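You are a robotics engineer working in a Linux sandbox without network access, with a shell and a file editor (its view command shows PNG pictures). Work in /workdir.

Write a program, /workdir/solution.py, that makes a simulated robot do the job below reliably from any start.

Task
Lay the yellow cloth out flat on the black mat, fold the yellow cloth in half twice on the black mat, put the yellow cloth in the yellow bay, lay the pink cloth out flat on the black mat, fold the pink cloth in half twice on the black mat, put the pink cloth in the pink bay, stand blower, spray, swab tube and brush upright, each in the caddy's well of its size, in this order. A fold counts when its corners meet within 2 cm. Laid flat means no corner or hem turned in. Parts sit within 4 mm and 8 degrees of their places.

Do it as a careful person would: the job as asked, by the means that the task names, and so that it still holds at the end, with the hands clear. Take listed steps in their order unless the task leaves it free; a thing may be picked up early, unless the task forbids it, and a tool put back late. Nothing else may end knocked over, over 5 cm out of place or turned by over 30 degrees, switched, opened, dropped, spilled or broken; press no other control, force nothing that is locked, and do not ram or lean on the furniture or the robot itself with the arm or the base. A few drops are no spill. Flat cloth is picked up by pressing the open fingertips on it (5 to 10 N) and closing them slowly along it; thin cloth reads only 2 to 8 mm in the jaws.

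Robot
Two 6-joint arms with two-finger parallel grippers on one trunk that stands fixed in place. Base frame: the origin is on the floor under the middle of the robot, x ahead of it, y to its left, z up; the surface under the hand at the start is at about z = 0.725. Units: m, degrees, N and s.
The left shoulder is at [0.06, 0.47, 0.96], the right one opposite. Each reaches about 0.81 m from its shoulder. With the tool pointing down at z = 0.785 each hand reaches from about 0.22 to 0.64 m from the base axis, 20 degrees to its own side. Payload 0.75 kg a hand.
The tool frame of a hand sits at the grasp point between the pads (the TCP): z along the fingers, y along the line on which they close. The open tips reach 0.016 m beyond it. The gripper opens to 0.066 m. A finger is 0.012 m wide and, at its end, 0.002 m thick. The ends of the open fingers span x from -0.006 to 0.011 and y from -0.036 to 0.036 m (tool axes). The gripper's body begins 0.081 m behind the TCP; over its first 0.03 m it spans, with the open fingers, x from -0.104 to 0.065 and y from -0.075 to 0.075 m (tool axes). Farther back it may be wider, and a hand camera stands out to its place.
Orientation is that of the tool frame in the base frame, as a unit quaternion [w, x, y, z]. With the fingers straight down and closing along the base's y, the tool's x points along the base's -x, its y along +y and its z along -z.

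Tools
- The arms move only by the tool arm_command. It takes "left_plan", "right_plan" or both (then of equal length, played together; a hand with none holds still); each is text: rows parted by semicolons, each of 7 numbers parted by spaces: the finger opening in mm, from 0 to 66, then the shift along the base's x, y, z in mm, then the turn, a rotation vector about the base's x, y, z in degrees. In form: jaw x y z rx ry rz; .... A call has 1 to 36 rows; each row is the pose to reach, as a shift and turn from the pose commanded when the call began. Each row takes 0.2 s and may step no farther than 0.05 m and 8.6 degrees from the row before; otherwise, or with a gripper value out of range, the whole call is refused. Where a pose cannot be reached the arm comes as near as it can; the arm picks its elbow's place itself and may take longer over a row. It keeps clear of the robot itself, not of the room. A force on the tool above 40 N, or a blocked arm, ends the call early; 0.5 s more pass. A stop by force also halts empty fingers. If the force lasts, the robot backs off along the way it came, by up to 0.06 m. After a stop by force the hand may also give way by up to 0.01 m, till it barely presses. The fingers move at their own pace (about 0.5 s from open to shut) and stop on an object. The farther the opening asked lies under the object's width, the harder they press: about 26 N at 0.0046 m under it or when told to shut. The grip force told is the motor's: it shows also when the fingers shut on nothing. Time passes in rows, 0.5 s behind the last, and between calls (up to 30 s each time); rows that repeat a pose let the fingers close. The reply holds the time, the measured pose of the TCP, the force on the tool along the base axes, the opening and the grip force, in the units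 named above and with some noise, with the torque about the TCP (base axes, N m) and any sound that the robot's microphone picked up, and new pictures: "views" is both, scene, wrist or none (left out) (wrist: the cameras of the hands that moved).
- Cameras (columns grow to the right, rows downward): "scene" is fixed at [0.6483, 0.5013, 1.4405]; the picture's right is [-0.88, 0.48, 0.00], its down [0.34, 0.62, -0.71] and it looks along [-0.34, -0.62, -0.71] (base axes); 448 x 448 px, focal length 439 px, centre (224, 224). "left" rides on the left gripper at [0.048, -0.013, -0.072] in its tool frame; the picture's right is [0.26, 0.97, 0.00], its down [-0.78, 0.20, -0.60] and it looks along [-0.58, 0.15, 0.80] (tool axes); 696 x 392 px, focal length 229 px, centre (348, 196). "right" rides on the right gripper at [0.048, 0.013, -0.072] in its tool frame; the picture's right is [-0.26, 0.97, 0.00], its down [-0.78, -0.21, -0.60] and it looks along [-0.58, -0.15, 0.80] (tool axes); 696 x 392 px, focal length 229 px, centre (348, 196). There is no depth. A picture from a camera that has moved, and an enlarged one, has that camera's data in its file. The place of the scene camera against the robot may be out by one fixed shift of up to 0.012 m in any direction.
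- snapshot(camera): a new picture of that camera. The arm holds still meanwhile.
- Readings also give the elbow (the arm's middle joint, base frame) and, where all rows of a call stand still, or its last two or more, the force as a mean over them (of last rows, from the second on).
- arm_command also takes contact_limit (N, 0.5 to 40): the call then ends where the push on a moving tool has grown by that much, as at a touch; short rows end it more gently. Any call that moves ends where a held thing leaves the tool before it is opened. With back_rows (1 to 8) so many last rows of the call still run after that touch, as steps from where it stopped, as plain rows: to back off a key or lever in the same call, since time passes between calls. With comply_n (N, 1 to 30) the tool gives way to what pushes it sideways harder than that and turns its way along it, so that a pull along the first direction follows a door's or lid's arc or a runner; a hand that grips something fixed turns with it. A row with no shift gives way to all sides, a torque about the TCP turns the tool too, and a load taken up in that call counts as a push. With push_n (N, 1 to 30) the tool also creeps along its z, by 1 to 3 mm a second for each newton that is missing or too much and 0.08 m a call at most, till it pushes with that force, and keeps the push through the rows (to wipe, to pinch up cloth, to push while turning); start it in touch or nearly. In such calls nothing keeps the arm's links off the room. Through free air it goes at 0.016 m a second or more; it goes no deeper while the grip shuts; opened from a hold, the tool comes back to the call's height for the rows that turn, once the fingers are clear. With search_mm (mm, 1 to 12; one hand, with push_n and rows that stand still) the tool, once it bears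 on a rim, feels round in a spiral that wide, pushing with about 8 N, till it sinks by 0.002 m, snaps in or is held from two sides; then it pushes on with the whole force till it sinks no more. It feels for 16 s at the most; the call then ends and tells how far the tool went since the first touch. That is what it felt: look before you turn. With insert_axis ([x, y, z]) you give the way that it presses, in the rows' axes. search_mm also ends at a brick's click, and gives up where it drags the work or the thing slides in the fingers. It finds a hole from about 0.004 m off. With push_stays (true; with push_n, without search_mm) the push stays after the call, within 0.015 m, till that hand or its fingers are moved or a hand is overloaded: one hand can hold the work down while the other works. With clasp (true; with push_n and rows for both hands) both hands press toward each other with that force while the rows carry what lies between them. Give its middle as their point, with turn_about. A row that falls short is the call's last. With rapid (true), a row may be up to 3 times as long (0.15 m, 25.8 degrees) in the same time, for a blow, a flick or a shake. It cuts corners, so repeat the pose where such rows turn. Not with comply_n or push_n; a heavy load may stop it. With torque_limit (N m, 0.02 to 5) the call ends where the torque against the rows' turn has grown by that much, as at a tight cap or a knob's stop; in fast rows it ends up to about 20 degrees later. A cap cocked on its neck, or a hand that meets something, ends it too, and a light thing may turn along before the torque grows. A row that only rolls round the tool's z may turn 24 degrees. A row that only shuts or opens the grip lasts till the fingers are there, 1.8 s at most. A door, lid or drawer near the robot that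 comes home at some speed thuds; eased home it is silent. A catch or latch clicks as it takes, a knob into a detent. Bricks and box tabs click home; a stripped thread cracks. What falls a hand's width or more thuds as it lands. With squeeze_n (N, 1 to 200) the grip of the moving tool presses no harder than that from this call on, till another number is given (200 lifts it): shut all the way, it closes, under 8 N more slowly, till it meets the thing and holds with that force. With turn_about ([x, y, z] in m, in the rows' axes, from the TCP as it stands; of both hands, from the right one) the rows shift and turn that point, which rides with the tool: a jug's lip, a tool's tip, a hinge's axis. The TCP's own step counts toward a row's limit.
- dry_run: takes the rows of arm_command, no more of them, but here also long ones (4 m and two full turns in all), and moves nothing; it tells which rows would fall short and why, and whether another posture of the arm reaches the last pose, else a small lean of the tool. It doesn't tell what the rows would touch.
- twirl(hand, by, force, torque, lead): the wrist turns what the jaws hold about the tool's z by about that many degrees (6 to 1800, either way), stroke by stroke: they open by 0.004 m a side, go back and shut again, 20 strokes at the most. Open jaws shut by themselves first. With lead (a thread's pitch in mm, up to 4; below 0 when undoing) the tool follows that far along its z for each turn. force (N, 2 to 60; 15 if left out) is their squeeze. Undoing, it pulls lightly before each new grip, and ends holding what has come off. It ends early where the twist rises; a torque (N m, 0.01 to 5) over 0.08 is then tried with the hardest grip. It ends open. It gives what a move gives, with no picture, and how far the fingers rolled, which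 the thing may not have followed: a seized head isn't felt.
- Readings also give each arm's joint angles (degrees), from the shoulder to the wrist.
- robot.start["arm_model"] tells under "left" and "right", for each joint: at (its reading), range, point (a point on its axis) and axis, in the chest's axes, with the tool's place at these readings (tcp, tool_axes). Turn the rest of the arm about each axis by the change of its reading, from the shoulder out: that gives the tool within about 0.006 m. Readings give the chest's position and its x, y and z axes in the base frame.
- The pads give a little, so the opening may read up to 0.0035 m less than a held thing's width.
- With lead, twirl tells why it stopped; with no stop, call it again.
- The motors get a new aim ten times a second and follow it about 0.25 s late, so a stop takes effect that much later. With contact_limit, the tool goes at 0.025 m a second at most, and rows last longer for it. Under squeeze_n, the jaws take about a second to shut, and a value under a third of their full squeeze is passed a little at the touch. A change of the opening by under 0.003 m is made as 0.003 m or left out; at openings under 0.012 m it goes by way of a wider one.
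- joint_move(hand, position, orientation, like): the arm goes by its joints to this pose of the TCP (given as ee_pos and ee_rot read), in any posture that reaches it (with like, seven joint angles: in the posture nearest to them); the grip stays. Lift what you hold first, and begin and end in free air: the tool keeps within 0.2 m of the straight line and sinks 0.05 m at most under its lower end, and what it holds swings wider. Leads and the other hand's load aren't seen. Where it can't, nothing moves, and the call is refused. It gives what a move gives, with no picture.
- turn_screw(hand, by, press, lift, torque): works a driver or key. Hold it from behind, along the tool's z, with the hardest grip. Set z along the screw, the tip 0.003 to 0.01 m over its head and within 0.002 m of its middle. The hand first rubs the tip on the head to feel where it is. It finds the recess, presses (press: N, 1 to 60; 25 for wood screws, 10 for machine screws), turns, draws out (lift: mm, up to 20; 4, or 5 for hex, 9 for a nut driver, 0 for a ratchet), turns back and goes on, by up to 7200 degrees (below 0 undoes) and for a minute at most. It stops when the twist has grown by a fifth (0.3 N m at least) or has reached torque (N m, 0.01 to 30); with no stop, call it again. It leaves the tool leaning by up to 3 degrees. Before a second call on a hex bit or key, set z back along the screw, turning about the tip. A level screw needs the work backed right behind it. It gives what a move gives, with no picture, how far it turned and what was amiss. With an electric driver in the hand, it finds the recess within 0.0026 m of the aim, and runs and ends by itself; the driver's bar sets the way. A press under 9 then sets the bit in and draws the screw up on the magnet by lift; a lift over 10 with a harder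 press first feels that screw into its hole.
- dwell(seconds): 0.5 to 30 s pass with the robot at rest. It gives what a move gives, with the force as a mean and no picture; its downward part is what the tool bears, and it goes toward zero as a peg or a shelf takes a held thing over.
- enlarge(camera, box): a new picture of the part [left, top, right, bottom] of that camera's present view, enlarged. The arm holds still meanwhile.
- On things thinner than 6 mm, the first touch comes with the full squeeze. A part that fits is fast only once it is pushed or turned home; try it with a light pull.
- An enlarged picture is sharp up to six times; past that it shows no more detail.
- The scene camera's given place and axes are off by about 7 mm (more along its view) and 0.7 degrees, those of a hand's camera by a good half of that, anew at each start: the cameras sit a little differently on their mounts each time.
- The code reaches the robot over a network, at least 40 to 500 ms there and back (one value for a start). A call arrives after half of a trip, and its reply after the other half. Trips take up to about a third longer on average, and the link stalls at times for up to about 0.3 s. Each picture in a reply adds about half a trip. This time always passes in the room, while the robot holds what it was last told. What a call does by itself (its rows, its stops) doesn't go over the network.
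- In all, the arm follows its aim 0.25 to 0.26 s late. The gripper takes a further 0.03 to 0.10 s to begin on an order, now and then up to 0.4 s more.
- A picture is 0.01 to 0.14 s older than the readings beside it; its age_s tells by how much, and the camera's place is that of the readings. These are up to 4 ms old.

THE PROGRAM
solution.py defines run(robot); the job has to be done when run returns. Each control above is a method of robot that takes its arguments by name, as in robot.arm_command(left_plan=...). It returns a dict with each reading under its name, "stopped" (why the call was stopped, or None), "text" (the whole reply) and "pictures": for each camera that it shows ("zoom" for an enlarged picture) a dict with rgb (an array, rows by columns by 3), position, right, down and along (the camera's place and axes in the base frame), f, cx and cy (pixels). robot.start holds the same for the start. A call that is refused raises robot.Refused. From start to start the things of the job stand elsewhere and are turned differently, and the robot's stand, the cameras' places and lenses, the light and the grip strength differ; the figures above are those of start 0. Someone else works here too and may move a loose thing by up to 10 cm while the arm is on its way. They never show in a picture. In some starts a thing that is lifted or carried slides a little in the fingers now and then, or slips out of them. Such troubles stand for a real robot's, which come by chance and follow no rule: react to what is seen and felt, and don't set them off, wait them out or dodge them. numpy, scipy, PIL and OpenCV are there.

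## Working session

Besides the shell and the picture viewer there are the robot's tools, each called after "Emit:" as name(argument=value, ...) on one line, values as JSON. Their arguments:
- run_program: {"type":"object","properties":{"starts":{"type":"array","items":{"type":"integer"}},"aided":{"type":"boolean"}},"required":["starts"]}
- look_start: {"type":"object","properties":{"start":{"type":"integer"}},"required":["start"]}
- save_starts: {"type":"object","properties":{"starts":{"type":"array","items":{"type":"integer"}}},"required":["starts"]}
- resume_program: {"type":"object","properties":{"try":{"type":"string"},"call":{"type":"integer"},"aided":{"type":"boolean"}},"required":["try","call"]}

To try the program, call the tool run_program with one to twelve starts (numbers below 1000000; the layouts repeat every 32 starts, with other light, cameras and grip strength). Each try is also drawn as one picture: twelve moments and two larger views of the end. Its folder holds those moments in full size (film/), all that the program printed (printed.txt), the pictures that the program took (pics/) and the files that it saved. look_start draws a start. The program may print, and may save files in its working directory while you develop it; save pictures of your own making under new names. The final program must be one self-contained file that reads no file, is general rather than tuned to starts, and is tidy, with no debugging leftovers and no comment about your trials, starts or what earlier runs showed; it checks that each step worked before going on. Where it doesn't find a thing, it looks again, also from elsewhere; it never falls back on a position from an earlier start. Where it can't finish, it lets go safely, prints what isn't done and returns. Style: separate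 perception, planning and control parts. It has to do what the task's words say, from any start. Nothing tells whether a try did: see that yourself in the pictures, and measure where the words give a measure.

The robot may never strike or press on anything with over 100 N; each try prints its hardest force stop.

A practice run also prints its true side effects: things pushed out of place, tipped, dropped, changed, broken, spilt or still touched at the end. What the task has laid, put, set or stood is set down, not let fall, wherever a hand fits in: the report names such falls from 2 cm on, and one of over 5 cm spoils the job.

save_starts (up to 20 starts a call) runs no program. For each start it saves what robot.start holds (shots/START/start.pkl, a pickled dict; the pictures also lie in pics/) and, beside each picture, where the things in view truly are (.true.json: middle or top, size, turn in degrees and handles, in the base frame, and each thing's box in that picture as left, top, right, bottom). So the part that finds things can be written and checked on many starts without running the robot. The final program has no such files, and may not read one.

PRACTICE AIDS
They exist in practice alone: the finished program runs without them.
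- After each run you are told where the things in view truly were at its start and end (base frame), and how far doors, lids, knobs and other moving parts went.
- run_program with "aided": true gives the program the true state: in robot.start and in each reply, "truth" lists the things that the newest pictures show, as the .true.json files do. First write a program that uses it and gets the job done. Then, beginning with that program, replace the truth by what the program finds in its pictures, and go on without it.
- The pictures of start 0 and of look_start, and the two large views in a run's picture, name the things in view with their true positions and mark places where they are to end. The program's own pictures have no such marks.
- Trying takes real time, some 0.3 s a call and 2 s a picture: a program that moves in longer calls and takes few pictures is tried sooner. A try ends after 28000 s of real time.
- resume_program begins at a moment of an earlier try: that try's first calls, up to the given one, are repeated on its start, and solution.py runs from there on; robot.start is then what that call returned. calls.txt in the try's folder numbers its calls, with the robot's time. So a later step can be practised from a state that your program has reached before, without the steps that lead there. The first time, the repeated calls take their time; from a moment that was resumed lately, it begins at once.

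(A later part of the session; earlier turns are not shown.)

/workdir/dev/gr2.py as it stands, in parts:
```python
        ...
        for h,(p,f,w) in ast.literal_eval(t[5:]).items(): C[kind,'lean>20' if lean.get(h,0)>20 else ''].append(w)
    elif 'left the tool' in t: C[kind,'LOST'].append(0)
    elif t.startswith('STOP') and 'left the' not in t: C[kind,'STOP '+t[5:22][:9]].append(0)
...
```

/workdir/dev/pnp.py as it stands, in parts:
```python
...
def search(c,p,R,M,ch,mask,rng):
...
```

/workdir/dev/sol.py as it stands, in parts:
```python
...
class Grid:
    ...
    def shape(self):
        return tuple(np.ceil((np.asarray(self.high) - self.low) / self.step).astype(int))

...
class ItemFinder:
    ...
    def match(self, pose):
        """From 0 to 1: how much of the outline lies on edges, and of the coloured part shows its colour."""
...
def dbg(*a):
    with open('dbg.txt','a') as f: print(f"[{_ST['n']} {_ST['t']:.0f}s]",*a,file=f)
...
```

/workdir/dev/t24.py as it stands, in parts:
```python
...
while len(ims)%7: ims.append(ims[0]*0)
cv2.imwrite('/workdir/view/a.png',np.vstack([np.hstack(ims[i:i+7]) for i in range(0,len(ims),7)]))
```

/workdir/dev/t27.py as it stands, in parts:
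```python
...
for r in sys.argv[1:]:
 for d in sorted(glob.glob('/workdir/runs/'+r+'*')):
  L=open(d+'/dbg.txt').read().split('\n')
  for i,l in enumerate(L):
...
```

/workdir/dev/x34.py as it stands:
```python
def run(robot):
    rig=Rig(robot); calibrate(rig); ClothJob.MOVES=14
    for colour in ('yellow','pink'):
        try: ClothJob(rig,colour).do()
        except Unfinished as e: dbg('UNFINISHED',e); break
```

Emit:
run_program(starts=[600,601,602,603,604,605,606,607,608,609,610,611], aided=true)

```text
start 600: the program ran to its end; ended at 510 s after 287 calls; force stops 1, the hardest at 42 N; side effects: none; picture: runs/071_start600/film.png
truly, at the start (base frame, m): yellow cloth middle [0.483, 0.14, 0.74], its own corners [[0.381, 0.099, 0.726], [0.451, 0.147, 0.726], [0.557, 0.076, 0.727], [0.478, 0.23, 0.727]], 29% lying open; black mat top [0.45, -0.1, 0.727], turned -90.0 degrees; yellow bay top [0.396, -0.37, 0.729], turned -90.0 degrees; pink cloth middle [0.42, 0.263, 0.741], its own corners [[0.429, 0.337, 0.726], [0.504, 0.282, 0.726], [0.403, 0.32, 0.729], [0.329, 0.294, 0.726]], 27% lying open; pink bay top [0.564, -0.37, 0.729], turned -90.0 degrees; air blower middle [0.734, -0.514, 0.777], turned 102.0 degrees; screen spray middle [0.416, -0.557, 0.777], turned -119.0 degrees; swab tube middle [0.325, -0.594, 0.764], turned -63.0 degrees; dusting brush middle [0.556, -0.551, 0.769], turned -80.0 degrees; cleaning caddy middle [0.48, -0.396, 0.739], turned -90.0 degrees
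truly, at the end (base frame, m): yellow cloth middle [0.564, -0.035, 0.732], its own corners [[0.596, -0.065, 0.728], [0.615, 0.133, 0.732], [0.404, 0.009, 0.73], [0.504, -0.15, 0.732]], 76% lying open; black mat top [0.45, -0.1, 0.727], turned -90.0 degrees; yellow bay top [0.396, -0.37, 0.729], turned -90.0 degrees; pink cloth middle [0.419, 0.261, 0.74], its own corners [[0.427, 0.337, 0.726], [0.504, 0.282, 0.726], [0.397, 0.317, 0.729], [0.331, 0.28, 0.726]], 28% lying open; air blower middle [0.734, -0.514, 0.777], turned 102.0 degrees; screen spray middle [0.416, -0.557, 0.777], turned -119.0 degrees; swab tube middle [0.325, -0.594, 0.764], turned -63.0 degrees; cleaning caddy middle [0.48, -0.396, 0.739], turned -90.0 degrees; cooling fan middle [0.562, 0.461, 0.763], turned -90.0 degrees; card rack middle [0.54, 0.5, 0.738], turned -90.0 degrees

start 601: the program ran to its end; ended at 725 s after 421 calls; force stops 2, the hardest at 40 N; side effects: none; picture: runs/071_start601/film.png
truly, at the start (base frame, m): yellow cloth middle [0.433, 0.09, 0.74], its own corners [[0.331, 0.049, 0.726], [0.401, 0.097, 0.726], [0.507, 0.026, 0.727], [0.428, 0.18, 0.727]], 29% lying open; black mat top [0.4, -0.15, 0.727], turned -90.0 degrees; yellow bay top [0.346, -0.42, 0.729], turned -90.0 degrees; pink cloth middle [0.37, 0.214, 0.741], its own corners [[0.379, 0.287, 0.726], [0.454, 0.232, 0.726], [0.353, 0.27, 0.729], [0.279, 0.244, 0.726]], 27% lying open; pink bay top [0.514, -0.42, 0.729], turned -90.0 degrees; air blower middle [0.379, -0.613, 0.777], turned -175.0 degrees; screen spray middle [0.282, -0.6, 0.777], turned -171.0 degrees; swab tube middle [0.545, -0.667, 0.764], turned -171.0 degrees; dusting brush middle [0.53, -0.607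, 0.769], turned -101.0 degrees
truly, at the end (base frame, m): yellow cloth middle [0.344, -0.418, 0.734], its own corners [[0.404, -0.367, 0.736], [0.389, -0.351, 0.732], [0.409, -0.365, 0.735], [0.406, -0.356, 0.733]], 26% lying open; black mat top [0.4, -0.15, 0.727], turned -90.0 degrees; yellow bay top [0.346, -0.42, 0.729], turned -90.0 degrees; pink cloth middle [0.505, -0.425, 0.733], its own corners [[0.56, -0.355, 0.735], [0.559, -0.365, 0.734], [0.559, -0.37, 0.736], [0.56, -0.356, 0.732]], 26% lying open; pink bay top [0.514, -0.42, 0.729], turned -90.0 degrees; air blower middle [0.379, -0.613, 0.777], turned -175.0 degrees; screen spray middle [0.282, -0.6, 0.777], turned -171.0 degrees; swab tube middle [0.545, -0.667, 0.764], turned -171.0 degrees; dusting brush middle [0.53, -0.607, 0.769], turned -101.0 degrees; cleaning caddy middle [0.43, -0.446, 0.739], turned -90.0 degrees

start 602: the program ran to its end; ended at 719 s after 405 calls; force stops 1, the hardest at 44 N; side effects: none; picture: runs/071_start602/film.png
truly, at the start (base frame, m): yellow cloth middle [0.433, 0.14, 0.74], its own corners [[0.331, 0.099, 0.726], [0.401, 0.147, 0.726], [0.507, 0.076, 0.727], [0.428, 0.23, 0.727]], 29% lying open; black mat top [0.4, -0.1, 0.727], turned -90.0 degrees; yellow bay top [0.346, -0.37, 0.729], turned -90.0 degrees; pink cloth middle [0.37, 0.263, 0.741], its own corners [[0.379, 0.337, 0.726], [0.454, 0.282, 0.726], [0.353, 0.32, 0.729], [0.279, 0.294, 0.726]], 27% lying open; pink bay top [0.514, -0.37, 0.729], turned -90.0 degrees; air blower middle [0.312, -0.579, 0.777], turned 167.0 degrees; screen spray middle [0.654, -0.439, 0.777], turned 162.0 degrees; swab tube middle [0.257, -0.563, 0.764], turned -165.0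 degrees; dusting brush middle [0.362, -0.581, 0.769], turned -86.0 degrees; cleaning caddy middle [0.43, -0.396, 0.739], turned -90.0 degrees
truly, at the end (base frame, m): yellow cloth middle [0.345, -0.373, 0.734], its own corners [[0.404, -0.293, 0.73], [0.397, -0.305, 0.732], [0.406, -0.332, 0.73], [0.407, -0.33, 0.732]], 28% lying open; black mat top [0.4, -0.1, 0.727], turned -90.0 degrees; yellow bay top [0.346, -0.37, 0.729], turned -90.0 degrees; pink cloth middle [0.544, 0.01, 0.729], its own corners [[0.604, 0.132, 0.729], [0.568, -0.107, 0.734], [0.436, -0.113, 0.729], [0.434, 0.141, 0.729]], 78% lying open; pink bay top [0.514, -0.37, 0.729], turned -90.0 degrees; air blower middle [0.312, -0.579, 0.777], turned 167.0 degrees; screen spray middle [0.654, -0.439, 0.777], turned 162.0 degrees; swab tube middle [0.257, -0.563, 0.764], turned -165.0 degrees; dusting brush middle [0.362, -0.581, 0.769], turned -86.0 degrees; cleaning caddy middle [0.43, -0.396, 0.739], turned -90.0 degrees; boot stick middle [0.47, 0.458, 0.753], turned -90.0 degrees; cooling fan middle [0.512, 0.461, 0.763], turned -90.0 degrees; array drive middle [0.315, 0.473, 0.783], turned -90.0 degrees; card rack middle [0.49, 0.5, 0.738], turned -90.0 degrees; dust filter middle [0.55, 0.5, 0.761], turned -90.0 degrees; array drive middle [0.315, 0.501, 0.783], turned -90.0 degrees

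start 603: the program ran to its end; ended at 1047 s after 609 calls; force stops 2, the hardest at 40 N; side effects: none; picture: runs/071_start603/film.png
truly, at the start (base frame, m): yellow cloth middle [0.483, 0.14, 0.74], its own corners [[0.381, 0.099, 0.726], [0.451, 0.147, 0.726], [0.557, 0.076, 0.727], [0.478, 0.23, 0.727]], 29% lying open; black mat top [0.45, -0.1, 0.727], turned -90.0 degrees; yellow bay top [0.396, -0.37, 0.729], turned -90.0 degrees; pink cloth middle [0.42, 0.263, 0.741], its own corners [[0.429, 0.337, 0.726], [0.504, 0.282, 0.726], [0.403, 0.32, 0.729], [0.329, 0.294, 0.726]], 27% lying open; pink bay top [0.564, -0.37, 0.729], turned -90.0 degrees; air blower middle [0.349, -0.538, 0.777], turned -106.0 degrees; screen spray middle [0.615, -0.543, 0.777], turned -96.0 degrees; swab tube middle [0.438, -0.6, 0.764], turned 103.0 degrees; dusting brush middle [0.531, -0.583, 0.769], turned -92.0 degrees; cleaning caddy middle [0.48, -0.396, 0.739], turned -90.0 degrees
truly, at the end (base frame, m): yellow cloth middle [0.394, -0.373, 0.734], its own corners [[0.455, -0.308, 0.735], [0.447, -0.309, 0.738], [0.456, -0.325, 0.744], [0.454, -0.309, 0.731]], 27% lying open; black mat top [0.45, -0.1, 0.727], turned -90.0 degrees; yellow bay top [0.396, -0.373, 0.729], turned -90.0 degrees; pink cloth middle [0.546, -0.003, 0.73], its own corners [[0.641, 0.149, 0.735], [0.443, 0.074, 0.726], [0.464, -0.157, 0.729], [0.569, -0.085, 0.729]], 80% lying open; pink bay top [0.564, -0.371, 0.729], turned -90.0 degrees; air blower middle [0.349, -0.538, 0.777], turned -106.0 degrees; screen spray middle [0.615, -0.543, 0.777], turned -96.0 degrees; swab tube middle [0.438, -0.6, 0.764], turned 103.0 degrees; dusting brush middle [0.531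, -0.583, 0.769], turned -92.0 degrees; cleaning caddy middle [0.48, -0.398, 0.739], turned -90.0 degrees; cooling fan middle [0.562, 0.461, 0.763], turned -90.0 degrees; boot stick middle [0.52, 0.458, 0.753], turned -90.0 degrees; memory module middle [0.484, 0.459, 0.748], turned -90.0 degrees; card rack middle [0.54, 0.5, 0.738], turned -90.0 degrees; controller card middle [0.518, 0.538, 0.76], turned -90.0 degrees; array drive middle [0.365, 0.473, 0.783], turned -90.0 degrees

start 604: the program ran to its end; ended at 615 s after 340 calls; force stops 1, the hardest at 41 N; side effects: none; picture: runs/071_start604/film.png
truly, at the start (base frame, m): yellow cloth middle [0.483, 0.14, 0.74], its own corners [[0.381, 0.099, 0.726], [0.451, 0.147, 0.726], [0.557, 0.076, 0.727], [0.478, 0.23, 0.727]], 29% lying open; black mat top [0.45, -0.1, 0.727], turned -90.0 degrees; yellow bay top [0.396, -0.37, 0.729], turned -90.0 degrees; pink cloth middle [0.42, 0.263, 0.741], its own corners [[0.429, 0.337, 0.726], [0.504, 0.282, 0.726], [0.403, 0.32, 0.729], [0.329, 0.294, 0.726]], 27% lying open; pink bay top [0.564, -0.37, 0.729], turned -90.0 degrees; air blower middle [0.356, -0.563, 0.777], turned -53.0 degrees; screen spray middle [0.431, -0.568, 0.777], turned -119.0 degrees; swab tube middle [0.59, -0.553, 0.764], turned 88.0 degrees; dusting brush middle [0.652, -0.55, 0.769], turned -124.0 degrees; cleaning caddy middle [0.48, -0.396, 0.739], turned -90.0 degrees
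truly, at the end (base frame, m): yellow cloth middle [0.43, -0.102, 0.73], its own corners [[0.54, -0.229, 0.741], [0.323, -0.225, 0.728], [0.316, 0.027, 0.728], [0.542, 0.024, 0.74]], 92% lying open; black mat top [0.45, -0.1, 0.727], turned -90.0 degrees; yellow bay top [0.396, -0.37, 0.729], turned -90.0 degrees; pink cloth middle [0.42, 0.264, 0.741], its own corners [[0.429, 0.337, 0.726], [0.504, 0.282, 0.726], [0.401, 0.32, 0.729], [0.329, 0.294, 0.726]], 27% lying open; pink bay top [0.564, -0.37, 0.729], turned -90.0 degrees; air blower middle [0.356, -0.563, 0.777], turned -53.0 degrees; screen spray middle [0.431, -0.568, 0.777], turned -119.0 degrees; swab tube middle [0.59, -0.553, 0.764], turned 88.0 degrees; dusting brush middle [0.652, -0.55, 0.769], turned -124.0 degrees; cleaning caddy middle [0.48, -0.396, 0.739], turned -90.0 degrees; array drive middle [0.365, 0.473, 0.783], turned -90.0 degrees; array drive middle [0.365, 0.501, 0.783], turned -90.0 degrees; memory module middle [0.484, 0.459, 0.748], turned -90.0 degrees

start 605: the program ran to its end; ended at 479 s after 289 calls; force stops 0; side effects: none; picture: runs/071_start605/film.png
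truly, at the start (base frame, m): yellow cloth middle [0.433, 0.09, 0.74], its own corners [[0.331, 0.049, 0.726], [0.401, 0.097, 0.726], [0.507, 0.026, 0.727], [0.428, 0.18, 0.727]], 29% lying open; black mat top [0.4, -0.15, 0.727], turned -90.0 degrees; yellow bay top [0.346, -0.42, 0.729], turned -90.0 degrees; pink cloth middle [0.37, 0.214, 0.741], its own corners [[0.379, 0.287, 0.726], [0.454, 0.232, 0.726], [0.353, 0.27, 0.729], [0.279, 0.244, 0.726]], 27% lying open; pink bay top [0.514, -0.42, 0.729], turned -90.0 degrees; air blower middle [0.282, -0.565, 0.777], turned -90.0 degrees; screen spray middle [0.383, -0.631, 0.777], turned 98.0 degrees; swab tube middle [0.304, -0.614, 0.764], turned -79.0 degrees; dusting brush middle [0.564, -0.601, 0.769], turned -81.0 degrees; cleaning caddy middle [0.43, -0.445, 0.739], turned -90.0 degrees
truly, at the end (base frame, m): yellow cloth middle [0.534, -0.031, 0.731], its own corners [[0.399, 0.061, 0.728], [0.622, 0.07, 0.753], [0.572, -0.13, 0.728], [0.481, -0.138, 0.735]], 69% lying open; black mat top [0.4, -0.15, 0.727], turned -90.0 degrees; yellow bay top [0.346, -0.42, 0.729], turned -90.0 degrees; pink cloth middle [0.37, 0.213, 0.74], its own corners [[0.379, 0.287, 0.726], [0.456, 0.232, 0.726], [0.353, 0.27, 0.73], [0.279, 0.244, 0.726]], 27% lying open; pink bay top [0.514, -0.42, 0.729], turned -90.0 degrees; air blower middle [0.282, -0.565, 0.777], turned -90.0 degrees; screen spray middle [0.383, -0.631, 0.777], turned 98.0 degrees; swab tube middle [0.304, -0.614, 0.764], turned -79.0 degrees; dusting brush middle [0.564, -0.601, 0.769], turned -81.0 degrees; cooling fan middle [0.512, 0.411, 0.763], turned -90.0 degrees; boot stick middle [0.47, 0.408, 0.753], turned -90.0 degrees; dust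 filter middle [0.55, 0.45, 0.761], turned -90.0 degrees; memory module middle [0.434, 0.409, 0.748], turned -90.0 degrees; card rack middle [0.49, 0.45, 0.738], turned -90.0 degrees; cooling fan middle [0.512, 0.489, 0.763], turned -90.0 degrees; controller card middle [0.468, 0.488, 0.76], turned -90.0 degrees

start 606: the program ran to its end; ended at 509 s after 277 calls; force stops 0; side effects: none; picture: runs/071_start606/film.png
truly, at the start (base frame, m): yellow cloth middle [0.483, 0.14, 0.74], its own corners [[0.381, 0.099, 0.726], [0.451, 0.147, 0.726], [0.557, 0.076, 0.727], [0.478, 0.23, 0.727]], 29% lying open; black mat top [0.45, -0.1, 0.727], turned -90.0 degrees; yellow bay top [0.396, -0.37, 0.729], turned -90.0 degrees; pink cloth middle [0.42, 0.263, 0.741], its own corners [[0.429, 0.337, 0.726], [0.504, 0.282, 0.726], [0.403, 0.32, 0.729], [0.329, 0.294, 0.726]], 27% lying open; pink bay top [0.564, -0.37, 0.729], turned -90.0 degrees; air blower middle [0.474, -0.567, 0.777], turned -111.0 degrees; screen spray middle [0.364, -0.559, 0.777], turned 29.0 degrees; swab tube middle [0.632, -0.584, 0.764], turned -65.0 degrees; dusting brush middle [0.577, -0.544, 0.769], turned -125.0 degrees; cleaning caddy middle [0.48, -0.396, 0.739], turned -90.0 degrees
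truly, at the end (base frame, m): yellow cloth middle [0.529, -0.009, 0.729], its own corners [[0.661, 0.107, 0.729], [0.424, 0.116, 0.735], [0.42, -0.129, 0.728], [0.624, -0.126, 0.748]], 92% lying open; black mat top [0.45, -0.1, 0.727], turned -90.0 degrees; pink cloth middle [0.42, 0.263, 0.741], its own corners [[0.429, 0.337, 0.726], [0.504, 0.282, 0.726], [0.403, 0.32, 0.729], [0.329, 0.294, 0.726]], 27% lying open; pink bay top [0.564, -0.37, 0.729], turned -90.0 degrees; air blower middle [0.474, -0.567, 0.777], turned -111.0 degrees; screen spray middle [0.364, -0.559, 0.777], turned 29.0 degrees; swab tube middle [0.632, -0.584, 0.764], turned -65.0 degrees; dusting brush middle [0.577, -0.544, 0.769], turned -125.0 degrees; cleaning caddy middle [0.48, -0.396, 0.739], turned -90.0 degrees; memory module middle [0.484, 0.459, 0.748], turned -90.0 degrees; boot stick middle [0.52, 0.458, 0.753], turned -90.0 degrees; array drive middle [0.365, 0.473, 0.783], turned -90.0 degrees; cooling fan middle [0.562, 0.461, 0.763], turned -90.0 degrees; card rack middle [0.54, 0.5, 0.738], turned -90.0 degrees; drive rack middle [0.365, 0.515, 0.74], turned -90.0 degrees; dust filter middle [0.6, 0.5, 0.761], turned -90.0 degrees

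start 607: the program ran to its end; ended at 643 s after 361 calls; force stops 2, the hardest at 54 N; side effects: none; picture: runs/071_start607/film.png
truly, at the start (base frame, m): yellow cloth middle [0.483, 0.14, 0.74], its own corners [[0.381, 0.099, 0.726], [0.451, 0.147, 0.726], [0.557, 0.076, 0.727], [0.478, 0.23, 0.727]], 29% lying open; black mat top [0.45, -0.1, 0.727], turned -90.0 degrees; yellow bay top [0.396, -0.37, 0.729], turned -90.0 degrees; pink cloth middle [0.42, 0.263, 0.741], its own corners [[0.429, 0.337, 0.726], [0.504, 0.282, 0.726], [0.403, 0.32, 0.729], [0.329, 0.294, 0.726]], 27% lying open; pink bay top [0.564, -0.37, 0.729], turned -90.0 degrees; air blower middle [0.472, -0.577, 0.777], turned 167.0 degrees; screen spray middle [0.381, -0.57, 0.777], turned 168.0 degrees; swab tube middle [0.698, -0.529, 0.764], turned 138.0 degrees; dusting brush middle [0.583, -0.535, 0.769], turned -87.0 degrees; cleaning caddy middle [0.48, -0.396, 0.739], turned -90.0 degrees; array drive middle [0.365, 0.473, 0.783], turned -90.0 degrees; memory module middle [0.484, 0.459, 0.748], turned -90.0 degrees; boot stick middle [0.52, 0.458, 0.753], turned -90.0 degrees
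truly, at the end (base frame, m): yellow cloth middle [0.388, -0.377, 0.734], its own corners [[0.433, -0.299, 0.73], [0.427, -0.303, 0.738], [0.446, -0.319, 0.733], [0.447, -0.319, 0.735]], 27% lying open; black mat top [0.45, -0.1, 0.727], turned -90.0 degrees; yellow bay top [0.396, -0.37, 0.729], turned -90.0 degrees; pink cloth middle [0.557, -0.376, 0.735], its own corners [[0.615, -0.319, 0.73], [0.618, -0.321, 0.75], [0.593, -0.306, 0.734], [0.616, -0.322, 0.731]], 26% lying open; pink bay top [0.564, -0.37, 0.729], turned -90.0 degrees; air blower middle [0.472, -0.577, 0.777], turned 167.0 degrees; screen spray middle [0.381, -0.57, 0.777], turned 168.0 degrees; swab tube middle [0.698, -0.529, 0.764], turned 138.0 degrees; dusting brush middle [0.583, -0.535, 0.769], turned -87.0 degrees; cleaning caddy middle [0.48, -0.396, 0.739], turned -90.0 degrees; array drive middle [0.365, 0.501, 0.783], turned -90.0 degrees; array drive middle [0.365, 0.473, 0.783], turned -90.0 degrees; array drive middle [0.365, 0.529, 0.783], turned -90.0 degrees; array drive middle [0.365, 0.557, 0.783], turned -90.0 degrees; drive rack middle [0.365, 0.515, 0.74], turned -90.0 degrees; memory module middle [0.484, 0.459, 0.748], turned -90.0 degrees

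start 608: the program ran to its end; ended at 521 s after 303 calls; force stops 0; side effects: none; picture: runs/071_start608/film.png
truly, at the start (base frame, m): yellow cloth middle [0.483, 0.14, 0.74], its own corners [[0.381, 0.099, 0.726], [0.451, 0.147, 0.726], [0.557, 0.076, 0.727], [0.478, 0.23, 0.727]], 29% lying open; black mat top [0.45, -0.1, 0.727], turned -90.0 degrees; yellow bay top [0.396, -0.37, 0.729], turned -90.0 degrees; pink cloth middle [0.42, 0.263, 0.741], its own corners [[0.429, 0.337, 0.726], [0.504, 0.282, 0.726], [0.403, 0.32, 0.729], [0.329, 0.294, 0.726]], 27% lying open; pink bay top [0.564, -0.37, 0.729], turned -90.0 degrees; air blower middle [0.353, -0.566, 0.777], turned 75.0 degrees; screen spray middle [0.422, -0.59, 0.777], turned 162.0 degrees; swab tube middle [0.586, -0.548, 0.764], turned 168.0 degrees; dusting brush middle [0.493, -0.572, 0.769], turned -78.0 degrees; cleaning caddy middle [0.48, -0.396, 0.739], turned -90.0 degrees
truly, at the end (base frame, m): yellow cloth middle [0.533, -0.021, 0.73], its own corners [[0.63, 0.119, 0.741], [0.444, 0.083, 0.726], [0.42, -0.162, 0.728], [0.645, -0.127, 0.739]], 91% lying open; black mat top [0.45, -0.1, 0.727], turned -90.0 degrees; yellow bay top [0.396, -0.37, 0.729], turned -90.0 degrees; pink cloth middle [0.42, 0.263, 0.741], its own corners [[0.429, 0.337, 0.726], [0.504, 0.282, 0.726], [0.403, 0.32, 0.729], [0.329, 0.294, 0.726]], 27% lying open; pink bay top [0.564, -0.37, 0.729], turned -90.0 degrees; air blower middle [0.353, -0.566, 0.777], turned 75.0 degrees; screen spray middle [0.422, -0.59, 0.777], turned 162.0 degrees; swab tube middle [0.586, -0.548, 0.764], turned 168.0 degrees; dusting brush middle [0.493, -0.572, 0.769], turned -78.0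 degrees; cleaning caddy middle [0.48, -0.396, 0.739], turned -90.0 degrees; cooling fan middle [0.562, 0.461, 0.763], turned -90.0 degrees; boot stick middle [0.52, 0.458, 0.753], turned -90.0 degrees; memory module middle [0.484, 0.459, 0.748], turned -90.0 degrees; dust filter middle [0.6, 0.5, 0.761], turned -90.0 degrees; card rack middle [0.54, 0.5, 0.738], turned -90.0 degrees; cooling fan middle [0.562, 0.539, 0.763], turned -90.0 degrees

start 609: the program ran to its end; ended at 652 s after 344 calls; force stops 0; side effects: none; picture: runs/071_start609/film.png
truly, at the start (base frame, m): yellow cloth middle [0.483, 0.14, 0.74], its own corners [[0.381, 0.099, 0.726], [0.451, 0.147, 0.726], [0.557, 0.076, 0.727], [0.478, 0.23, 0.727]], 29% lying open; black mat top [0.45, -0.1, 0.727], turned -90.0 degrees; yellow bay top [0.396, -0.37, 0.729], turned -90.0 degrees; pink cloth middle [0.42, 0.263, 0.741], its own corners [[0.429, 0.337, 0.726], [0.504, 0.282, 0.726], [0.403, 0.32, 0.729], [0.329, 0.294, 0.726]], 27% lying open; pink bay top [0.564, -0.37, 0.729], turned -90.0 degrees; air blower middle [0.328, -0.587, 0.777], turned 1.0 degrees; screen spray middle [0.409, -0.573, 0.777], turned 152.0 degrees; swab tube middle [0.716, -0.471, 0.764], turned -161.0 degrees; dusting brush middle [0.51, -0.543, 0.769], turned -119.0 degrees; cleaning caddy middle [0.48, -0.396, 0.739], turned -90.0 degrees
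truly, at the end (base frame, m): yellow cloth middle [0.515, -0.003, 0.73], its own corners [[0.375, -0.114, 0.738], [0.432, 0.081, 0.726], [0.644, 0.106, 0.726], [0.619, -0.119, 0.73]], 90% lying open; black mat top [0.45, -0.1, 0.727], turned -90.0 degrees; yellow bay top [0.396, -0.37, 0.729], turned -90.0 degrees; pink cloth middle [0.42, 0.263, 0.741], its own corners [[0.429, 0.337, 0.726], [0.508, 0.281, 0.726], [0.404, 0.32, 0.729], [0.329, 0.294, 0.726]], 27% lying open; pink bay top [0.564, -0.37, 0.729], turned -90.0 degrees; air blower middle [0.328, -0.587, 0.777], turned 1.0 degrees; screen spray middle [0.409, -0.573, 0.777], turned 152.0 degrees; swab tube middle [0.716, -0.471, 0.764], turned -161.0 degrees; dusting brush middle [0.51, -0.543, 0.769], turned -119.0 degrees; cleaning caddy middle [0.48, -0.396, 0.739], turned -90.0 degrees; cooling fan middle [0.562, 0.461, 0.763], turned -90.0 degrees; memory module middle [0.484, 0.459, 0.748], turned -90.0 degrees; dust filter middle [0.6, 0.5, 0.761], turned -90.0 degrees; card rack middle [0.54, 0.5, 0.738], turned -90.0 degrees; cooling fan middle [0.562, 0.539, 0.763], turned -90.0 degrees; array drive middle [0.365, 0.473, 0.783], turned -90.0 degrees

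start 610: the program ran to its end; ended at 1168 s after 697 calls; force stops 3, the hardest at 44 N; side effects: none; picture: runs/071_start610/film.png
truly, at the start (base frame, m): yellow cloth middle [0.483, 0.14, 0.74], its own corners [[0.381, 0.099, 0.726], [0.451, 0.147, 0.726], [0.557, 0.076, 0.727], [0.478, 0.23, 0.727]], 29% lying open; black mat top [0.45, -0.1, 0.727], turned -90.0 degrees; yellow bay top [0.396, -0.37, 0.729], turned -90.0 degrees; pink cloth middle [0.42, 0.263, 0.741], its own corners [[0.429, 0.337, 0.726], [0.504, 0.282, 0.726], [0.403, 0.32, 0.729], [0.329, 0.294, 0.726]], 27% lying open; pink bay top [0.564, -0.37, 0.729], turned -90.0 degrees; air blower middle [0.284, -0.579, 0.777], turned 137.0 degrees; screen spray middle [0.378, -0.569, 0.777], turned 165.0 degrees; swab tube middle [0.73, -0.476, 0.764], turned 42.0 degrees; dusting brush middle [0.447, -0.547, 0.769], turned -101.0 degrees; cleaning caddy middle [0.48, -0.396, 0.739], turned -90.0 degrees
truly, at the end (base frame, m): yellow cloth middle [0.394, -0.367, 0.734], its own corners [[0.451, -0.314, 0.738], [0.447, -0.301, 0.734], [0.452, -0.306, 0.731], [0.454, -0.308, 0.73]], 26% lying open; black mat top [0.45, -0.1, 0.727], turned -90.0 degrees; yellow bay top [0.396, -0.371, 0.729], turned -90.0 degrees; pink cloth middle [0.559, -0.371, 0.735], its own corners [[0.618, -0.329, 0.74], [0.608, -0.299, 0.75], [0.586, -0.288, 0.737], [0.598, -0.335, 0.737]], 27% lying open; pink bay top [0.564, -0.37, 0.729], turned -90.0 degrees; air blower middle [0.284, -0.579, 0.777], turned 137.0 degrees; screen spray middle [0.378, -0.569, 0.777], turned 165.0 degrees; swab tube middle [0.73, -0.476, 0.764], turned 42.0 degrees; dusting brush middle [0.447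, -0.547, 0.769], turned -101.0 degrees; cleaning caddy middle [0.48, -0.396, 0.739], turned -90.0 degrees

start 611: the program ran to its end; ended at 1017 s after 586 calls; force stops 1, the hardest at 40 N; side effects: none; picture: runs/071_start611/film.png
truly, at the start (base frame, m): yellow cloth middle [0.483, 0.14, 0.74], its own corners [[0.381, 0.099, 0.726], [0.451, 0.147, 0.726], [0.557, 0.076, 0.727], [0.478, 0.23, 0.727]], 29% lying open; yellow bay top [0.396, -0.37, 0.729], turned -90.0 degrees; pink cloth middle [0.42, 0.264, 0.741], its own corners [[0.429, 0.337, 0.726], [0.504, 0.282, 0.726], [0.403, 0.32, 0.729], [0.329, 0.294, 0.726]], 27% lying open; pink bay top [0.564, -0.37, 0.729], turned -90.0 degrees; air blower middle [0.331, -0.576, 0.777], turned 41.0 degrees; screen spray middle [0.593, -0.548, 0.777], turned -101.0 degrees; swab tube middle [0.405, -0.57, 0.764], turned -145.0 degrees; dusting brush middle [0.66, -0.549, 0.769], turned -128.0 degrees
truly, at the end (base frame, m): yellow cloth middle [0.537, 0.006, 0.729], its own corners [[0.622, 0.125, 0.733], [0.423, 0.135, 0.736], [0.412, -0.114, 0.739], [0.643, -0.108, 0.744]], 89% lying open; black mat top [0.45, -0.1, 0.727], turned -90.0 degrees; yellow bay top [0.396, -0.37, 0.729], turned -90.0 degrees; pink cloth middle [0.42, 0.264, 0.741], its own corners [[0.429, 0.337, 0.726], [0.504, 0.282, 0.726], [0.403, 0.32, 0.729], [0.329, 0.294, 0.726]], 27% lying open; pink bay top [0.564, -0.37, 0.729], turned -90.0 degrees; air blower middle [0.331, -0.576, 0.777], turned 41.0 degrees; screen spray middle [0.593, -0.548, 0.777], turned -101.0 degrees; swab tube middle [0.405, -0.57, 0.764], turned -145.0 degrees; dusting brush middle [0.66, -0.549, 0.769], turned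 -128.0 degrees; cleaning caddy middle [0.48, -0.396, 0.739], turned -90.0 degrees; cooling fan middle [0.562, 0.461, 0.763], turned -90.0 degrees; dust filter middle [0.6, 0.5, 0.761], turned -90.0 degrees; card rack middle [0.54, 0.5, 0.738], turned -90.0 degrees
```

```bash
cd /workdir; cat > dev/tr.py <<'EOF'
"""tr.py RUN: one token per move"""
import sys,glob,re
for r in sorted(glob.glob('/workdir/runs/'+sys.argv[1]+'*')):
    out=[]
    for l in open(r+'/dbg.txt'):
        m=re.match(r'\[(\d+) (\d+)s\] (.*)',l)
        if not m: continue
        n,t,x=m.groups(); w=x.split()
        if w[0]=='see': out.append(f' {n}:{w[1][0]}{int(100*float(w[5] if len(w)>4 else w[3]))}')
        elif w[0]=='spread' and w[1]=='merit': out.append('>'+w[-1][0].upper())
        elif w[0]=='drag': out.append('>D')
        elif w[0]=='smooth': out.append('s')
        elif w[0]=='MISSED': out.append('miss')
        elif w[0]=='SET': out.append('setdown')
        elif w[0]=='STOP': out.append('!'+('left' if 'left the tool' in x else 'F' if 'force' in x.split('time')[0] else 'reach'))
        elif w[0]=='lifted': out.append('('+','.join(re.findall(r'\], ([\d.]+)\)',x))+')')
        elif w[0]=='taut': out.append('n' if w[2]=='True' else 'o')
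        elif w[0]=='fold1': out.append('>FOLD1')
        elif w[0]=='lift2': out.append('>L'+w[4])
        elif w[0]=='PAIRS': out.append(x[5:].replace(' ',''))
        elif w[0]=='REL': out.append(' REL'+re.search(r'max (\d+)',x).group(1))
        elif w[0] in('UNFINISHED','Traceback'): out.append(' '+w[0])
    print(r.split('start')[1],''.join(out))
EOF
python3 dev/tr.py 071
```

```text
600  44:y28>R(3.4,3.4)o 70:y43>R!F(1.5,1.9)o 88:y85>R!reachmiss!reach 98:y85>R!reachmiss 108:y85>R(1.5,2.5)o 127:y74>Nmiss 141:y72>D(1.9) 153:y60>R(1.9,2.2)o 175:y87>H(1.9,2.2)!lefto 193:y40[[42,5,15],[6,44,12]]>R(2.8,1.9)o 215:y66>R(3.4,2.5)o 234:y76>Nmiss 248:y75>D(2.5) 266:y42>R(1.5,2.8)o UNFINISHED
601  44:y28>R(4.2,3.8)o 66:y34>R(1.7,4.2)o 88:y52>H(1.9,1.9)o 106:y69>R(2.1,2.1)o 125:y52>R(2.1,2.3)o 148:y53>R(0.0,1.9)miss 164:y53>R(2.1,2.1)o 184:y80>N(2.1,8.6)n 208:y94s 218:y95>FOLD1 235:y50[[-6,9,2],[13,9,5]]!F>L40.0 254:y28 REL34 REL25 274:p27>D(2.5) 292:p47>R(2.5,2.1)o 314:p64>Rmiss 329:p65>R(2.3,1.9)o 349:p78>N(2.1,2.1)n 372:p98>FOLD1 390:p50[[3,4,2],[2,-2,8]]!F>L29.0 407:p26 REL9 REL15
602  44:y28>R(4.0,3.2)o 65:y42>R(1.4,2.4)o 84:y80>N!F(1.8,7.2)n 111:y98ss 134:y98>FOLD1 157:y49[[3,0,2],[7,1,1]]>L30.0 176:y30 REL50 REL39 192:p27>D(2.2) 206:p55>Rmiss 220:p50>R(1.8,2.6)o 241:p69>Rmiss 255:p69>Rmiss 267:p70>Rmiss 278:p69>R(0.6,1.8)miss 295:p67>D(2.4) 312:p64>R(1.6,1.6)o 333:p80>R(2.2,0.0)miss 348:p77>R(2.0,2.8)o 368:p79>Nmiss 383:p78>Nmiss 395:p78>Nmiss UNFINISHED
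603  44:y28>R(3.2,4.5)o 65:y39>Hmiss 78:y39>R(2.2,2.7)o 102:y59>Rmiss 116:y61>R(2.0,1.8)o 138:y74>R(2.2,2.7)o 156:y79>N(1.5,2.0)n 178:y97>FOLD1 195:y50[[3,1,10],[-2,7,15]]>L21.0 212:y50[[2,0,11],[2,3,12]]>L18.0 228:y50[[3,-1,11],[11,4,11]]!F>L23.0 244:y49[[-1,3,9],[2,-2,11]] 246:y49[[-1,3,9],[2,-2,11]]>R(1.8,2.5)o 266:y64>N(1.8,2.5)n 290:y98>FOLD1 307:y51[[3,4,3],[-2,8,11]]!F>L40.0 324:y24 REL20 REL21 344:p27>D(2.5) 362:p42>Rmiss 377:p42>Hmiss 388:p41>R(1.8,1.8)o 411:p74>Rmiss 426:p75>R(2.2,2.7)!lefto 450:p39>R(3.5,2.0)o 473:p34>R(4.7,2.7)o 494:p36>D(0.5)miss 507:p34>R(2.7,2.5)!lefto 529:p47>R(1.8,2.2)o 548:p61>R(2.0,2.5)o 572:p55>R(6.7,2.7)o 591:p52>R(2.5,2.0)o UNFINISHED
604  44:y28>R!reachmiss 54:y26>Dmiss 67:y25>D(2.0) 82:y48>H(2.5,3.0)o 102:y71>H(1.8,1.8)o 122:y80>N!F(2.0,1.0)o 141:y97>N(2.2,8.5)n 164:y97sss 197:y97>H(2.2,2.2)o 214:y95>N(2.2,2.7)n 238:y89>H(2.5,8.0)o 260:y96>N(2.2,2.2)n 284:y92>H!reach!reachmiss!reach 300:y92>H(2.2,2.2)o 320:y94>N(2.7,8.0)n UNFINISHED
605  44:y28>R(3.4,1.5)o 73:y49>N(1.5,2.5)n 98:y91>Hmiss 111:y91>H(1.5,2.2)o 129:y95>Nmiss 145:y92>Nmiss 159:y89>Nmiss 173:y88>R(1.5,2.2)!lefto 193:y38>D(3.1) 208:y35>R(3.1,2.8)o 230:y76>Nmiss 244:y75>H(2.8,2.2)o 261:y93>R(2.5,2.2)o 278:y73>Rmiss UNFINISHED
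606  44:y28>R(3.2,2.9)o 67:y43>R(1.6,1.9)o 89:y75>R(1.6,2.4)o 107:y69>R(1.9,1.6)o 126:y76>Nmiss 141:y75>R(2.2,2.9)o 159:y79>Nmiss 172:y78>N(1.6,2.1)n 195:y94>Hmiss 208:y92>R(1.5,2.2)o 227:y94>Nmiss 240:y93>Nmiss 252:y93>Nmiss 267:y92>Nmiss UNFINISHED
607  44:y28>D(1.5) 59:y42>H(2.5,2.2)o 81:y72>N!F!F(1.5,2.2)n 104:y98s 115:y99>FOLD1 131:y51[[2,0,4],[4,1,3]]>L40.0 149:y28[[3,0,3],[6,-30,4]] REL26 167:p28>D(2.2) 187:p46>N(8.4,2.2)o 210:p65>R(1.9,1.9)o 232:p79>N(1.9,7.7)n 256:p99s 269:p99>H(2.5,2.5)o 289:p98>N(1.9,1.9)n 312:p100>FOLD1 328:p51[[0,-9,2],[-12,-2,13]]>L30.0 345:p27 REL35 REL33
608  46:y28>R(4.5,8.4)o 71:y46>R(1.8,1.8)o 90:y95>Nmiss 105:y93>Nmiss 117:y92>Nmiss 129:y91>Nmiss 141:y90>Nmiss 153:y89>R(2.4,1.5)o 174:y78>N(1.8,2.4)n 197:y97>H(1.5,3.0)o 219:y90>N(6.6,2.4)n 239:y88>H(2.4,2.1)o 261:y86>N(8.7,2.4)n 284:y96>H(8.1,2.7)o UNFINISHED
609  44:y28>R(7.6,3.9)o 68:y44>N(2.1,2.5)n 91:y92>H(1.4,1.8)o 114:y96>N(2.3,2.3)n 136:y92>H(2.3,1.6)o 155:y99>N(2.3,2.8)n 177:y96>H(2.3,2.3)o 199:y95>N(2.5,2.3)n 223:y90>Hmiss 236:y88>H(2.3,8.3)o 258:y89>N(2.1,3.0)n 285:y91>H(2.3,2.3)o 305:y94>N(2.8,2.3)n 326:y88>H(2.1,2.1)o UNFINISHED
610  44:y28>R(4.2,3.8)o 63:y38>R(1.6,3.8)o 82:y67>Rmiss 96:y64>N(1.9,1.9)n 120:y98s 131:y98>H(2.6,9.0)o 150:y98>N!F(1.9,2.6)n 174:y97ss 194:y98>FOLD1 210:y49[[2,1,1],[-8,9,10]]!F>L40.0 228:y26 REL17 REL14 248:p27>D(2.6) 268:p38>R(3.2,2.9)o 290:p76>Nmiss 306:p73>N(1.6,2.2)n 329:p95>H(1.6,2.9)o 347:p98>N!F(1.9,1.9)n 372:p100>FOLD1 388:p50[[-8,4,1],[-3,-1,14]]>L26.0 408:p34[[-9,8,1],[-7,16,1]] 420:p33[[-9,8,1],[0,0,0]]>D(2.2) 435:p31[[11,-26,3],[0,0,0]]>N(5.4,3.8)!lefto 455:p40>H(1.9,1.6)o 475:p72>H(2.6,8.6)o 497:p90>N(2.2,2.2)n 519:p89>H(2.6,2.6)o 540:p96>N(2.2,1.6)n 562:p92>H(2.2,1.9)o 583:p98>N(1.9,2.6)n 606:p97>H(2.9,2.2)o 626:p94>N(2.6,1.6)n 651:p95>FOLD1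 667:p50[[-10,-2,21],[-18,-17,17]]>L32.0 682:p30 REL59 REL52
611  44:y28>R!reach(3.0,3.4)o 70:y48>R(1.1,2.3)o 87:y83>N(1.9,8.7)n 109:y98s 119:y99>H(1.9,1.9)o 139:y99>N(2.3,8.0)n 166:y96>H(1.5,1.5)o 186:y98>N(2.7,1.5)n 213:y98s 227:y98>FOLD1 243:y49[[-8,13,17],[13,19,12]]!F>L10.0 261:y52[[-9,11,13],[13,19,12]] 278:y52[[-9,10,11],[13,19,12]] 295:y52[[-8,13,12],[13,19,12]] 299:y52[[-8,13,12],[13,19,12]]>Rmiss 312:y50[[-9,11,13],[9,20,10]]>Rmiss 325:y50[[-12,12,13],[4,23,10]]>R(1.5,1.5)o 344:y98>N(2.3,1.9)n 368:y98>Rmiss 382:y96>H(1.5,1.9)o 397:y100>N(2.7,1.5)n 426:y98>R(2.3,1.5)o 445:y95>R(1.9,3.0)o 463:y81>N(2.3,2.3)n 486:y97ss 509:y96>H(1.9,2.7)o 530:y89>Nmiss 544:y85>N(2.3,3.0)n 566:y89>H(2.7,3.0)o UNFINISHED
```

```bash
cd /workdir; awk '/^\[90 /,/^\[141 /' runs/071_start608/dbg.txt | cut -c1-230; grep -h -B3 -A3 "STOP" runs/071_start6{01,02,04,07,10}/dbg.txt | grep -E "^\[" | cut -c1-200 | head -50
```

```text
[90 147s] see yellow area 0.96 open 0.95 top 0.738
[90 147s] quad [245.7, 243.1, 252.2, 247.2] dent bulge blunt skew margin [2.2, 7.4, 2.8, 7.0, -72.2] [2.8, 0.4, 1.7, 1.8]
[90 147s] spread merit [1.6, 1.21] neat_spread
[90 147s] spread {'left': 'yaw -97 lean 42', 'right': 'yaw 110 lean 42'}
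[98 160s] pressed {'left': ([387, 101, 735], [-1.3, 3.4, 3.6], 23.4), 'right': ([413, -113, 736], [-2.0, -2.3, 3.2], 23.7)}
[99 162s] slide rest {'left': 11.4, 'right': 3.6}
[100 163s] slide rest {'left': 0.9, 'right': 0.7}
[101 165s] closing error {'left': ([8.0, -6.5, 4.6], [-2.9, 0.3, -8.0]), 'right': ([2.9, 4.4, 1.9], [-2.7, -1.0, -8.0])}
[101 165s] shut {'left': ([417, 90, 730], [-1.7, 1.3, 5.3], 2.1), 'right': ([436, -101, 729], [-0.4, -1.3, 2.0], 0.0)}
[101 165s] MISSED ['right']
[105 172s] see yellow area 0.94 open 0.93 top 0.742
[105 172s] quad [239.9, 243.6, 250.3, 247.7] dent bulge blunt skew margin [2.8, 8.3, 6.3, 12.1, -71.6] [6.3, 1.1, 1.7, 4.4]
[105 172s] spread merit [1.59, 0.82] neat_spread
[105 172s] spread {'left': 'yaw -100 lean 42', 'right': 'yaw 104 lean 42'}
[110 182s] pressed {'left': ([390, 102, 735], [-1.8, 4.0, 3.7], 24.0), 'right': ([423, -109, 736], [-2.7, -2.7, 3.1], 24.0)}
[111 184s] slide rest {'left': 8.0, 'right': 5.0}
[112 186s] slide rest {'left': 0.4, 'right': 0.7}
[113 187s] closing error {'left': ([6.4, -4.8, 5.4], [-2.9, 0.5, -8.0]), 'right': ([5.9, 3.4, 1.9], [-2.8, -0.7, -8.0])}
[113 187s] shut {'left': ([419, 92, 730], [-0.9, 1.3, 3.1], 1.8), 'right': ([448, -100, 729], [-0.8, -0.4, 1.5], 0.0)}
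[113 187s] MISSED ['right']
[117 194s] see yellow area 0.92 open 0.92 top 0.752
[117 194s] quad [235.3, 245.3, 253.0, 242.4] dent bulge blunt skew margin [8.3, 8.2, 13.6, 22.5, -72.0] [13.6, 2.0, 1.6, 7.1]
[117 194s] spread merit [1.59, 0.44] neat_spread
[117 194s] spread {'left': 'yaw -100 lean 42', 'right': 'yaw 112 lean 42'}
[122 204s] pressed {'left': ([390, 99, 735], [-1.8, 2.8, 3.7], 23.7), 'right': ([434, -106, 736], [-2.4, -1.9, 3.1], 24.0)}
[123 206s] slide rest {'left': 7.3, 'right': 1.4}
[124 208s] slide rest {'left': 1.5, 'right': 0.9}
[125 210s] closing error {'left': ([7.8, -5.0, 5.1], [-2.9, 0.5, -8.0]), 'right': ([1.2, 3.7, 2.4], [-2.7, -1.1, -8.0])}
[125 210s] shut {'left': ([420, 91, 730], [-1.8, 1.2, 4.7], 1.8), 'right': ([455, -96, 729], [-0.3, -0.6, 1.9], 0.0)}
[125 210s] MISSED ['right']
[129 217s] see yellow area 0.92 open 0.91 top 0.753
[129 217s] quad [235.1, 245.4, 253.7, 241.5] dent bulge blunt skew margin [11.2, 8.2, 17.2, 24.3, -71.9] [17.2, 2.1, 1.6, 7.2]
[129 217s] spread merit [1.59, 0.42] neat_spread
[129 217s] spread {'left': 'yaw -99 lean 42', 'right': 'yaw 114 lean 42'}
[134 227s] pressed {'left': ([392, 99, 735], [-2.8, 3.6, 4.7], 23.7), 'right': ([440, -106, 736], [-1.7, -2.2, 3.1], 24.0)}
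[135 228s] slide rest {'left': 10.4, 'right': 2.9}
[136 230s] slide rest {'left': 0.6, 'right': 1.8}
[137 232s] closing error {'left': ([8.8, -9.9, 5.3], [-2.9, 0.4, -8.0]), 'right': ([3.2, 4.5, 3.3], [-2.7, -1.2, -8.0])}
[137 232s] shut {'left': ([422, 87, 730], [-1.8, 1.9, 6.3], 1.8), 'right': ([461, -94, 730], [-0.7, 0.5, 0.9], 0.0)}
[137 232s] MISSED ['right']
[141 239s] see yellow area 0.90 open 0.9 top 0.755
[235 404s] strip [123.8, 266.9, 129.9, 252.1] dent bulge blunt skew margin [3.9, 8.1, 12.0, 2.6, 13.7]
[235 404s] OFF strip fr0( 10,  9,14) fr1( 23,  0, 9) fl2(  3, 12, 8) fl3(  9,  3,10) [124 267 130 252]
[242 414s] pressed {'right': ([354, -260, 736], [-2.4, -1.9, 4.3], 24.4)}
[243 416s] STOP stopped in row 5 (right hand): the force on the tool passed its limit at 40 N (the readings are from after the stop); the commanded pose is now the measured one time: 416.0
[390 678s] OFF strip fr1( 10,  5,11) fr2( 13,  1, 9) fl0(  6,  5,11) fl3(  8,  3, 3) [130 261 132 257]
[395 685s] pressed {'right': ([445, -261, 736], [-3.0, -1.0, 3.6], 24.1)}
[396 687s] slide rest {'right': 20.8}
[397 688s] STOP stopped in row 4 (right hand): the force on the tool passed its limit at 40 N (the readings are from after the stop); the commanded pose is now the measured one time: 688.2
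[90 146s] pressed {'left': ([388, 78, 735], [-2.1, 4.1, 4.3], 24.2), 'right': ([443, -134, 736], [-3.4, -2.8, 5.1], 23.6)}
[91 148s] slide rest {'left': 10.1, 'right': 3.1}
[92 149s] slide rest {'left': 9.1, 'right': 0.0}
[93 150s] STOP stopped in row 2 (left hand): the force on the tool passed its limit at 44 N (the readings are from after the stop); the commanded pose is now the measured one time: 150.3
[44 76s] quad [258.8, 71.4, 125.4, 189.2] dent bulge blunt skew margin [21.8, 26.4, 34.1, 99.7, -163.8] [34.1, 0.8, 13.1, 0.2]
[44 76s] spread merit [0.68, 0.69] rough_spread
[44 76s] spread {'left': 'yaw -28 lean 14', 'right': 'yaw 30 lean 30'}
[46 83s] STOP None time: 82.9
[122 221s] spread {'left': 'yaw -111 lean 42', 'right': 'yaw 111 lean 42'}
[129 235s] pressed {'left': ([375, 69, 735], [-1.8, 3.5, 5.4], 23.2), 'right': ([405, -122, 737], [-1.9, -2.4, 3.5], 24.0)}
[130 237s] slide rest {'left': 8.3, 'right': 4.9}
[131 238s] STOP stopped in row 5 (left hand): the force on the tool passed its limit at 41 N (the readings are from after the stop); the commanded pose is now the measured one time: 238.3
[284 517s] quad [253.7, 261.4, 234.5, 258.8] dent bulge blunt skew margin [8.3, 3.9, 14.2, 6.4, 10.3] [9.0, 14.2, 3.0, 0.5]
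[284 517s] spread merit [1.34, 1.24] hem_spread
[284 517s] spread {'left': 'yaw 8 lean 23', 'right': 'yaw -1 lean 23'}
[289 526s] STOP None time: 525.9
[290 527s] STOP None time: 527.1
[290 527s] MISSED ['left', 'right']
[292 529s] STOP None time: 528.9
[81 138s] spread merit [1.6, 1.05] neat_spread
[81 138s] spread {'left': 'yaw -104 lean 42', 'right': 'yaw 102 lean 42'}
[88 150s] pressed {'left': ([449, 68, 734], [-2.5, 3.5, 4.7], 24.2), 'right': ([499, -147, 737], [-2.8, -2.6, 4.6], 23.9)}
[89 152s] STOP stopped in row 5 (left hand): the force on the tool passed its limit at 54 N (the readings are from after the stop); the commanded pose is now the measured one time: 151.5
[89 152s] slide rest {'left': 19.5, 'right': 5.5}
[90 153s] STOP stopped in row 5 (left hand): the force on the tool passed its limit at 48 N (the readings are from after the stop); the commanded pose is now the measured one time: 153.1
[150 247s] spread merit [1.26, 1.59] neat_spread
[150 247s] spread {'left': 'yaw -108 lean 42', 'right': 'yaw 98 lean 42'}
[158 260s] pressed {'left': ([404, 124, 734], [-4.0, 2.7, 5.3], 24.6), 'right': ([387, -97, 738], [-0.9, -2.2, 2.8], 24.0)}
[159 262s] STOP stopped in row 5 (left hand): the force on the tool passed its limit at 40 N (the readings are from after the stop); the commanded pose is now the measured one time: 262.1
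[210 353s] strip [127.8, 262.5, 126.5, 255.1] dent bulge blunt skew margin [2.6, 4.4, 10.7, 2.5, 17.9]
[210 353s] OFF strip fr0( 15,  0, 9) fr1( 23,  9,19) fl2(  5,  5, 6) fl3(  7,  6, 5) [128 263 127 255]
[216 362s] pressed {'right': ([400, -215, 737], [-3.8, -2.7, 5.4], 23.4)}
[217 363s] STOP stopped in row 5 (right hand): the force on the tool passed its limit at 40 N (the readings are from after the stop); the commanded pose is now the measured one time: 363.3
[355 586s] pressed {'left': ([388, 78, 734], [-3.4, 4.6, 5.1], 24.3), 'right': ([420, -138, 737], [-1.6, -3.0, 3.4], 24.3)}
[356 588s] slide rest {'left': 13.3, 'right': 3.9}
[357 590s] slide rest {'left': 5.8, 'right': 0.1}
[358 591s] STOP stopped in row 6 (left hand): the force on the tool passed its limit at 44 N (the readings are from after the stop); the commanded pose is now the measured one time: 591.3
[445 736s] shut {'left': ([467, 171, 729], [-2.1, 0.6, 4.9], 6.1), 'right': ([393, 76, 735], [-0.9, -0.6, 2.5], 4.2)}
[446 737s] lifted {'left': ([465, 188, 747], [2.7, -1.9, -2.9], 5.4), 'right': ([391, 70, 750], [0.6, 4.1, -2.5], 3.8)}
[448 742s] tauten [161.2, 150.4, 16.4] 9.5
[449 744s] STOP stopped in row 2 (left hand): the held thing left the tool; the commanded pose is now the measured one time: 743.5
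```

```bash
cd /workdir; cat > dev/mont.py <<'EOF'
"""mont.py size cols RUN:n,n,... : the planning picture at those calls"""
import cv2,glob,numpy as np,sys
H=int(sys.argv[1]); cols=int(sys.argv[2]); ims=[]
for a in sys.argv[3:]:
    r,ns=a.split(':')
    for n in ns.split(','):
        for f in sorted(glob.glob(f'/workdir/runs/{r.replace("_","_start")}/d/{int(n):03d}_*.png'))[-1:]:
            im=cv2.imread(f); im=np.clip(im*1.3,0,255).astype(np.uint8); m=min(im.shape[:2]); im=cv2.resize(im[:m,:m],(H,H),interpolation=cv2.INTER_AREA)
            cv2.putText(im,r[-3:]+' '+f.split('/')[-1][:-4],(2,11),0,0.45,(255,255,0),1); ims.append(im)
while len(ims)%cols: ims.append(np.zeros((H,H,3),np.uint8))
cv2.imwrite('/workdir/view/a.png',np.vstack([np.hstack(ims[i:i+cols]) for i in range(0,len(ims),cols)]))
EOF
python3 dev/mont.py 330 6 071_608:90,105,174,197,219,239 071_606:126,159,172,195,227,240 071_609:91,114,136,155,177,199 071_605:129,145,230 071_602:368 071_600:127,234
```

```text
(no output)
```

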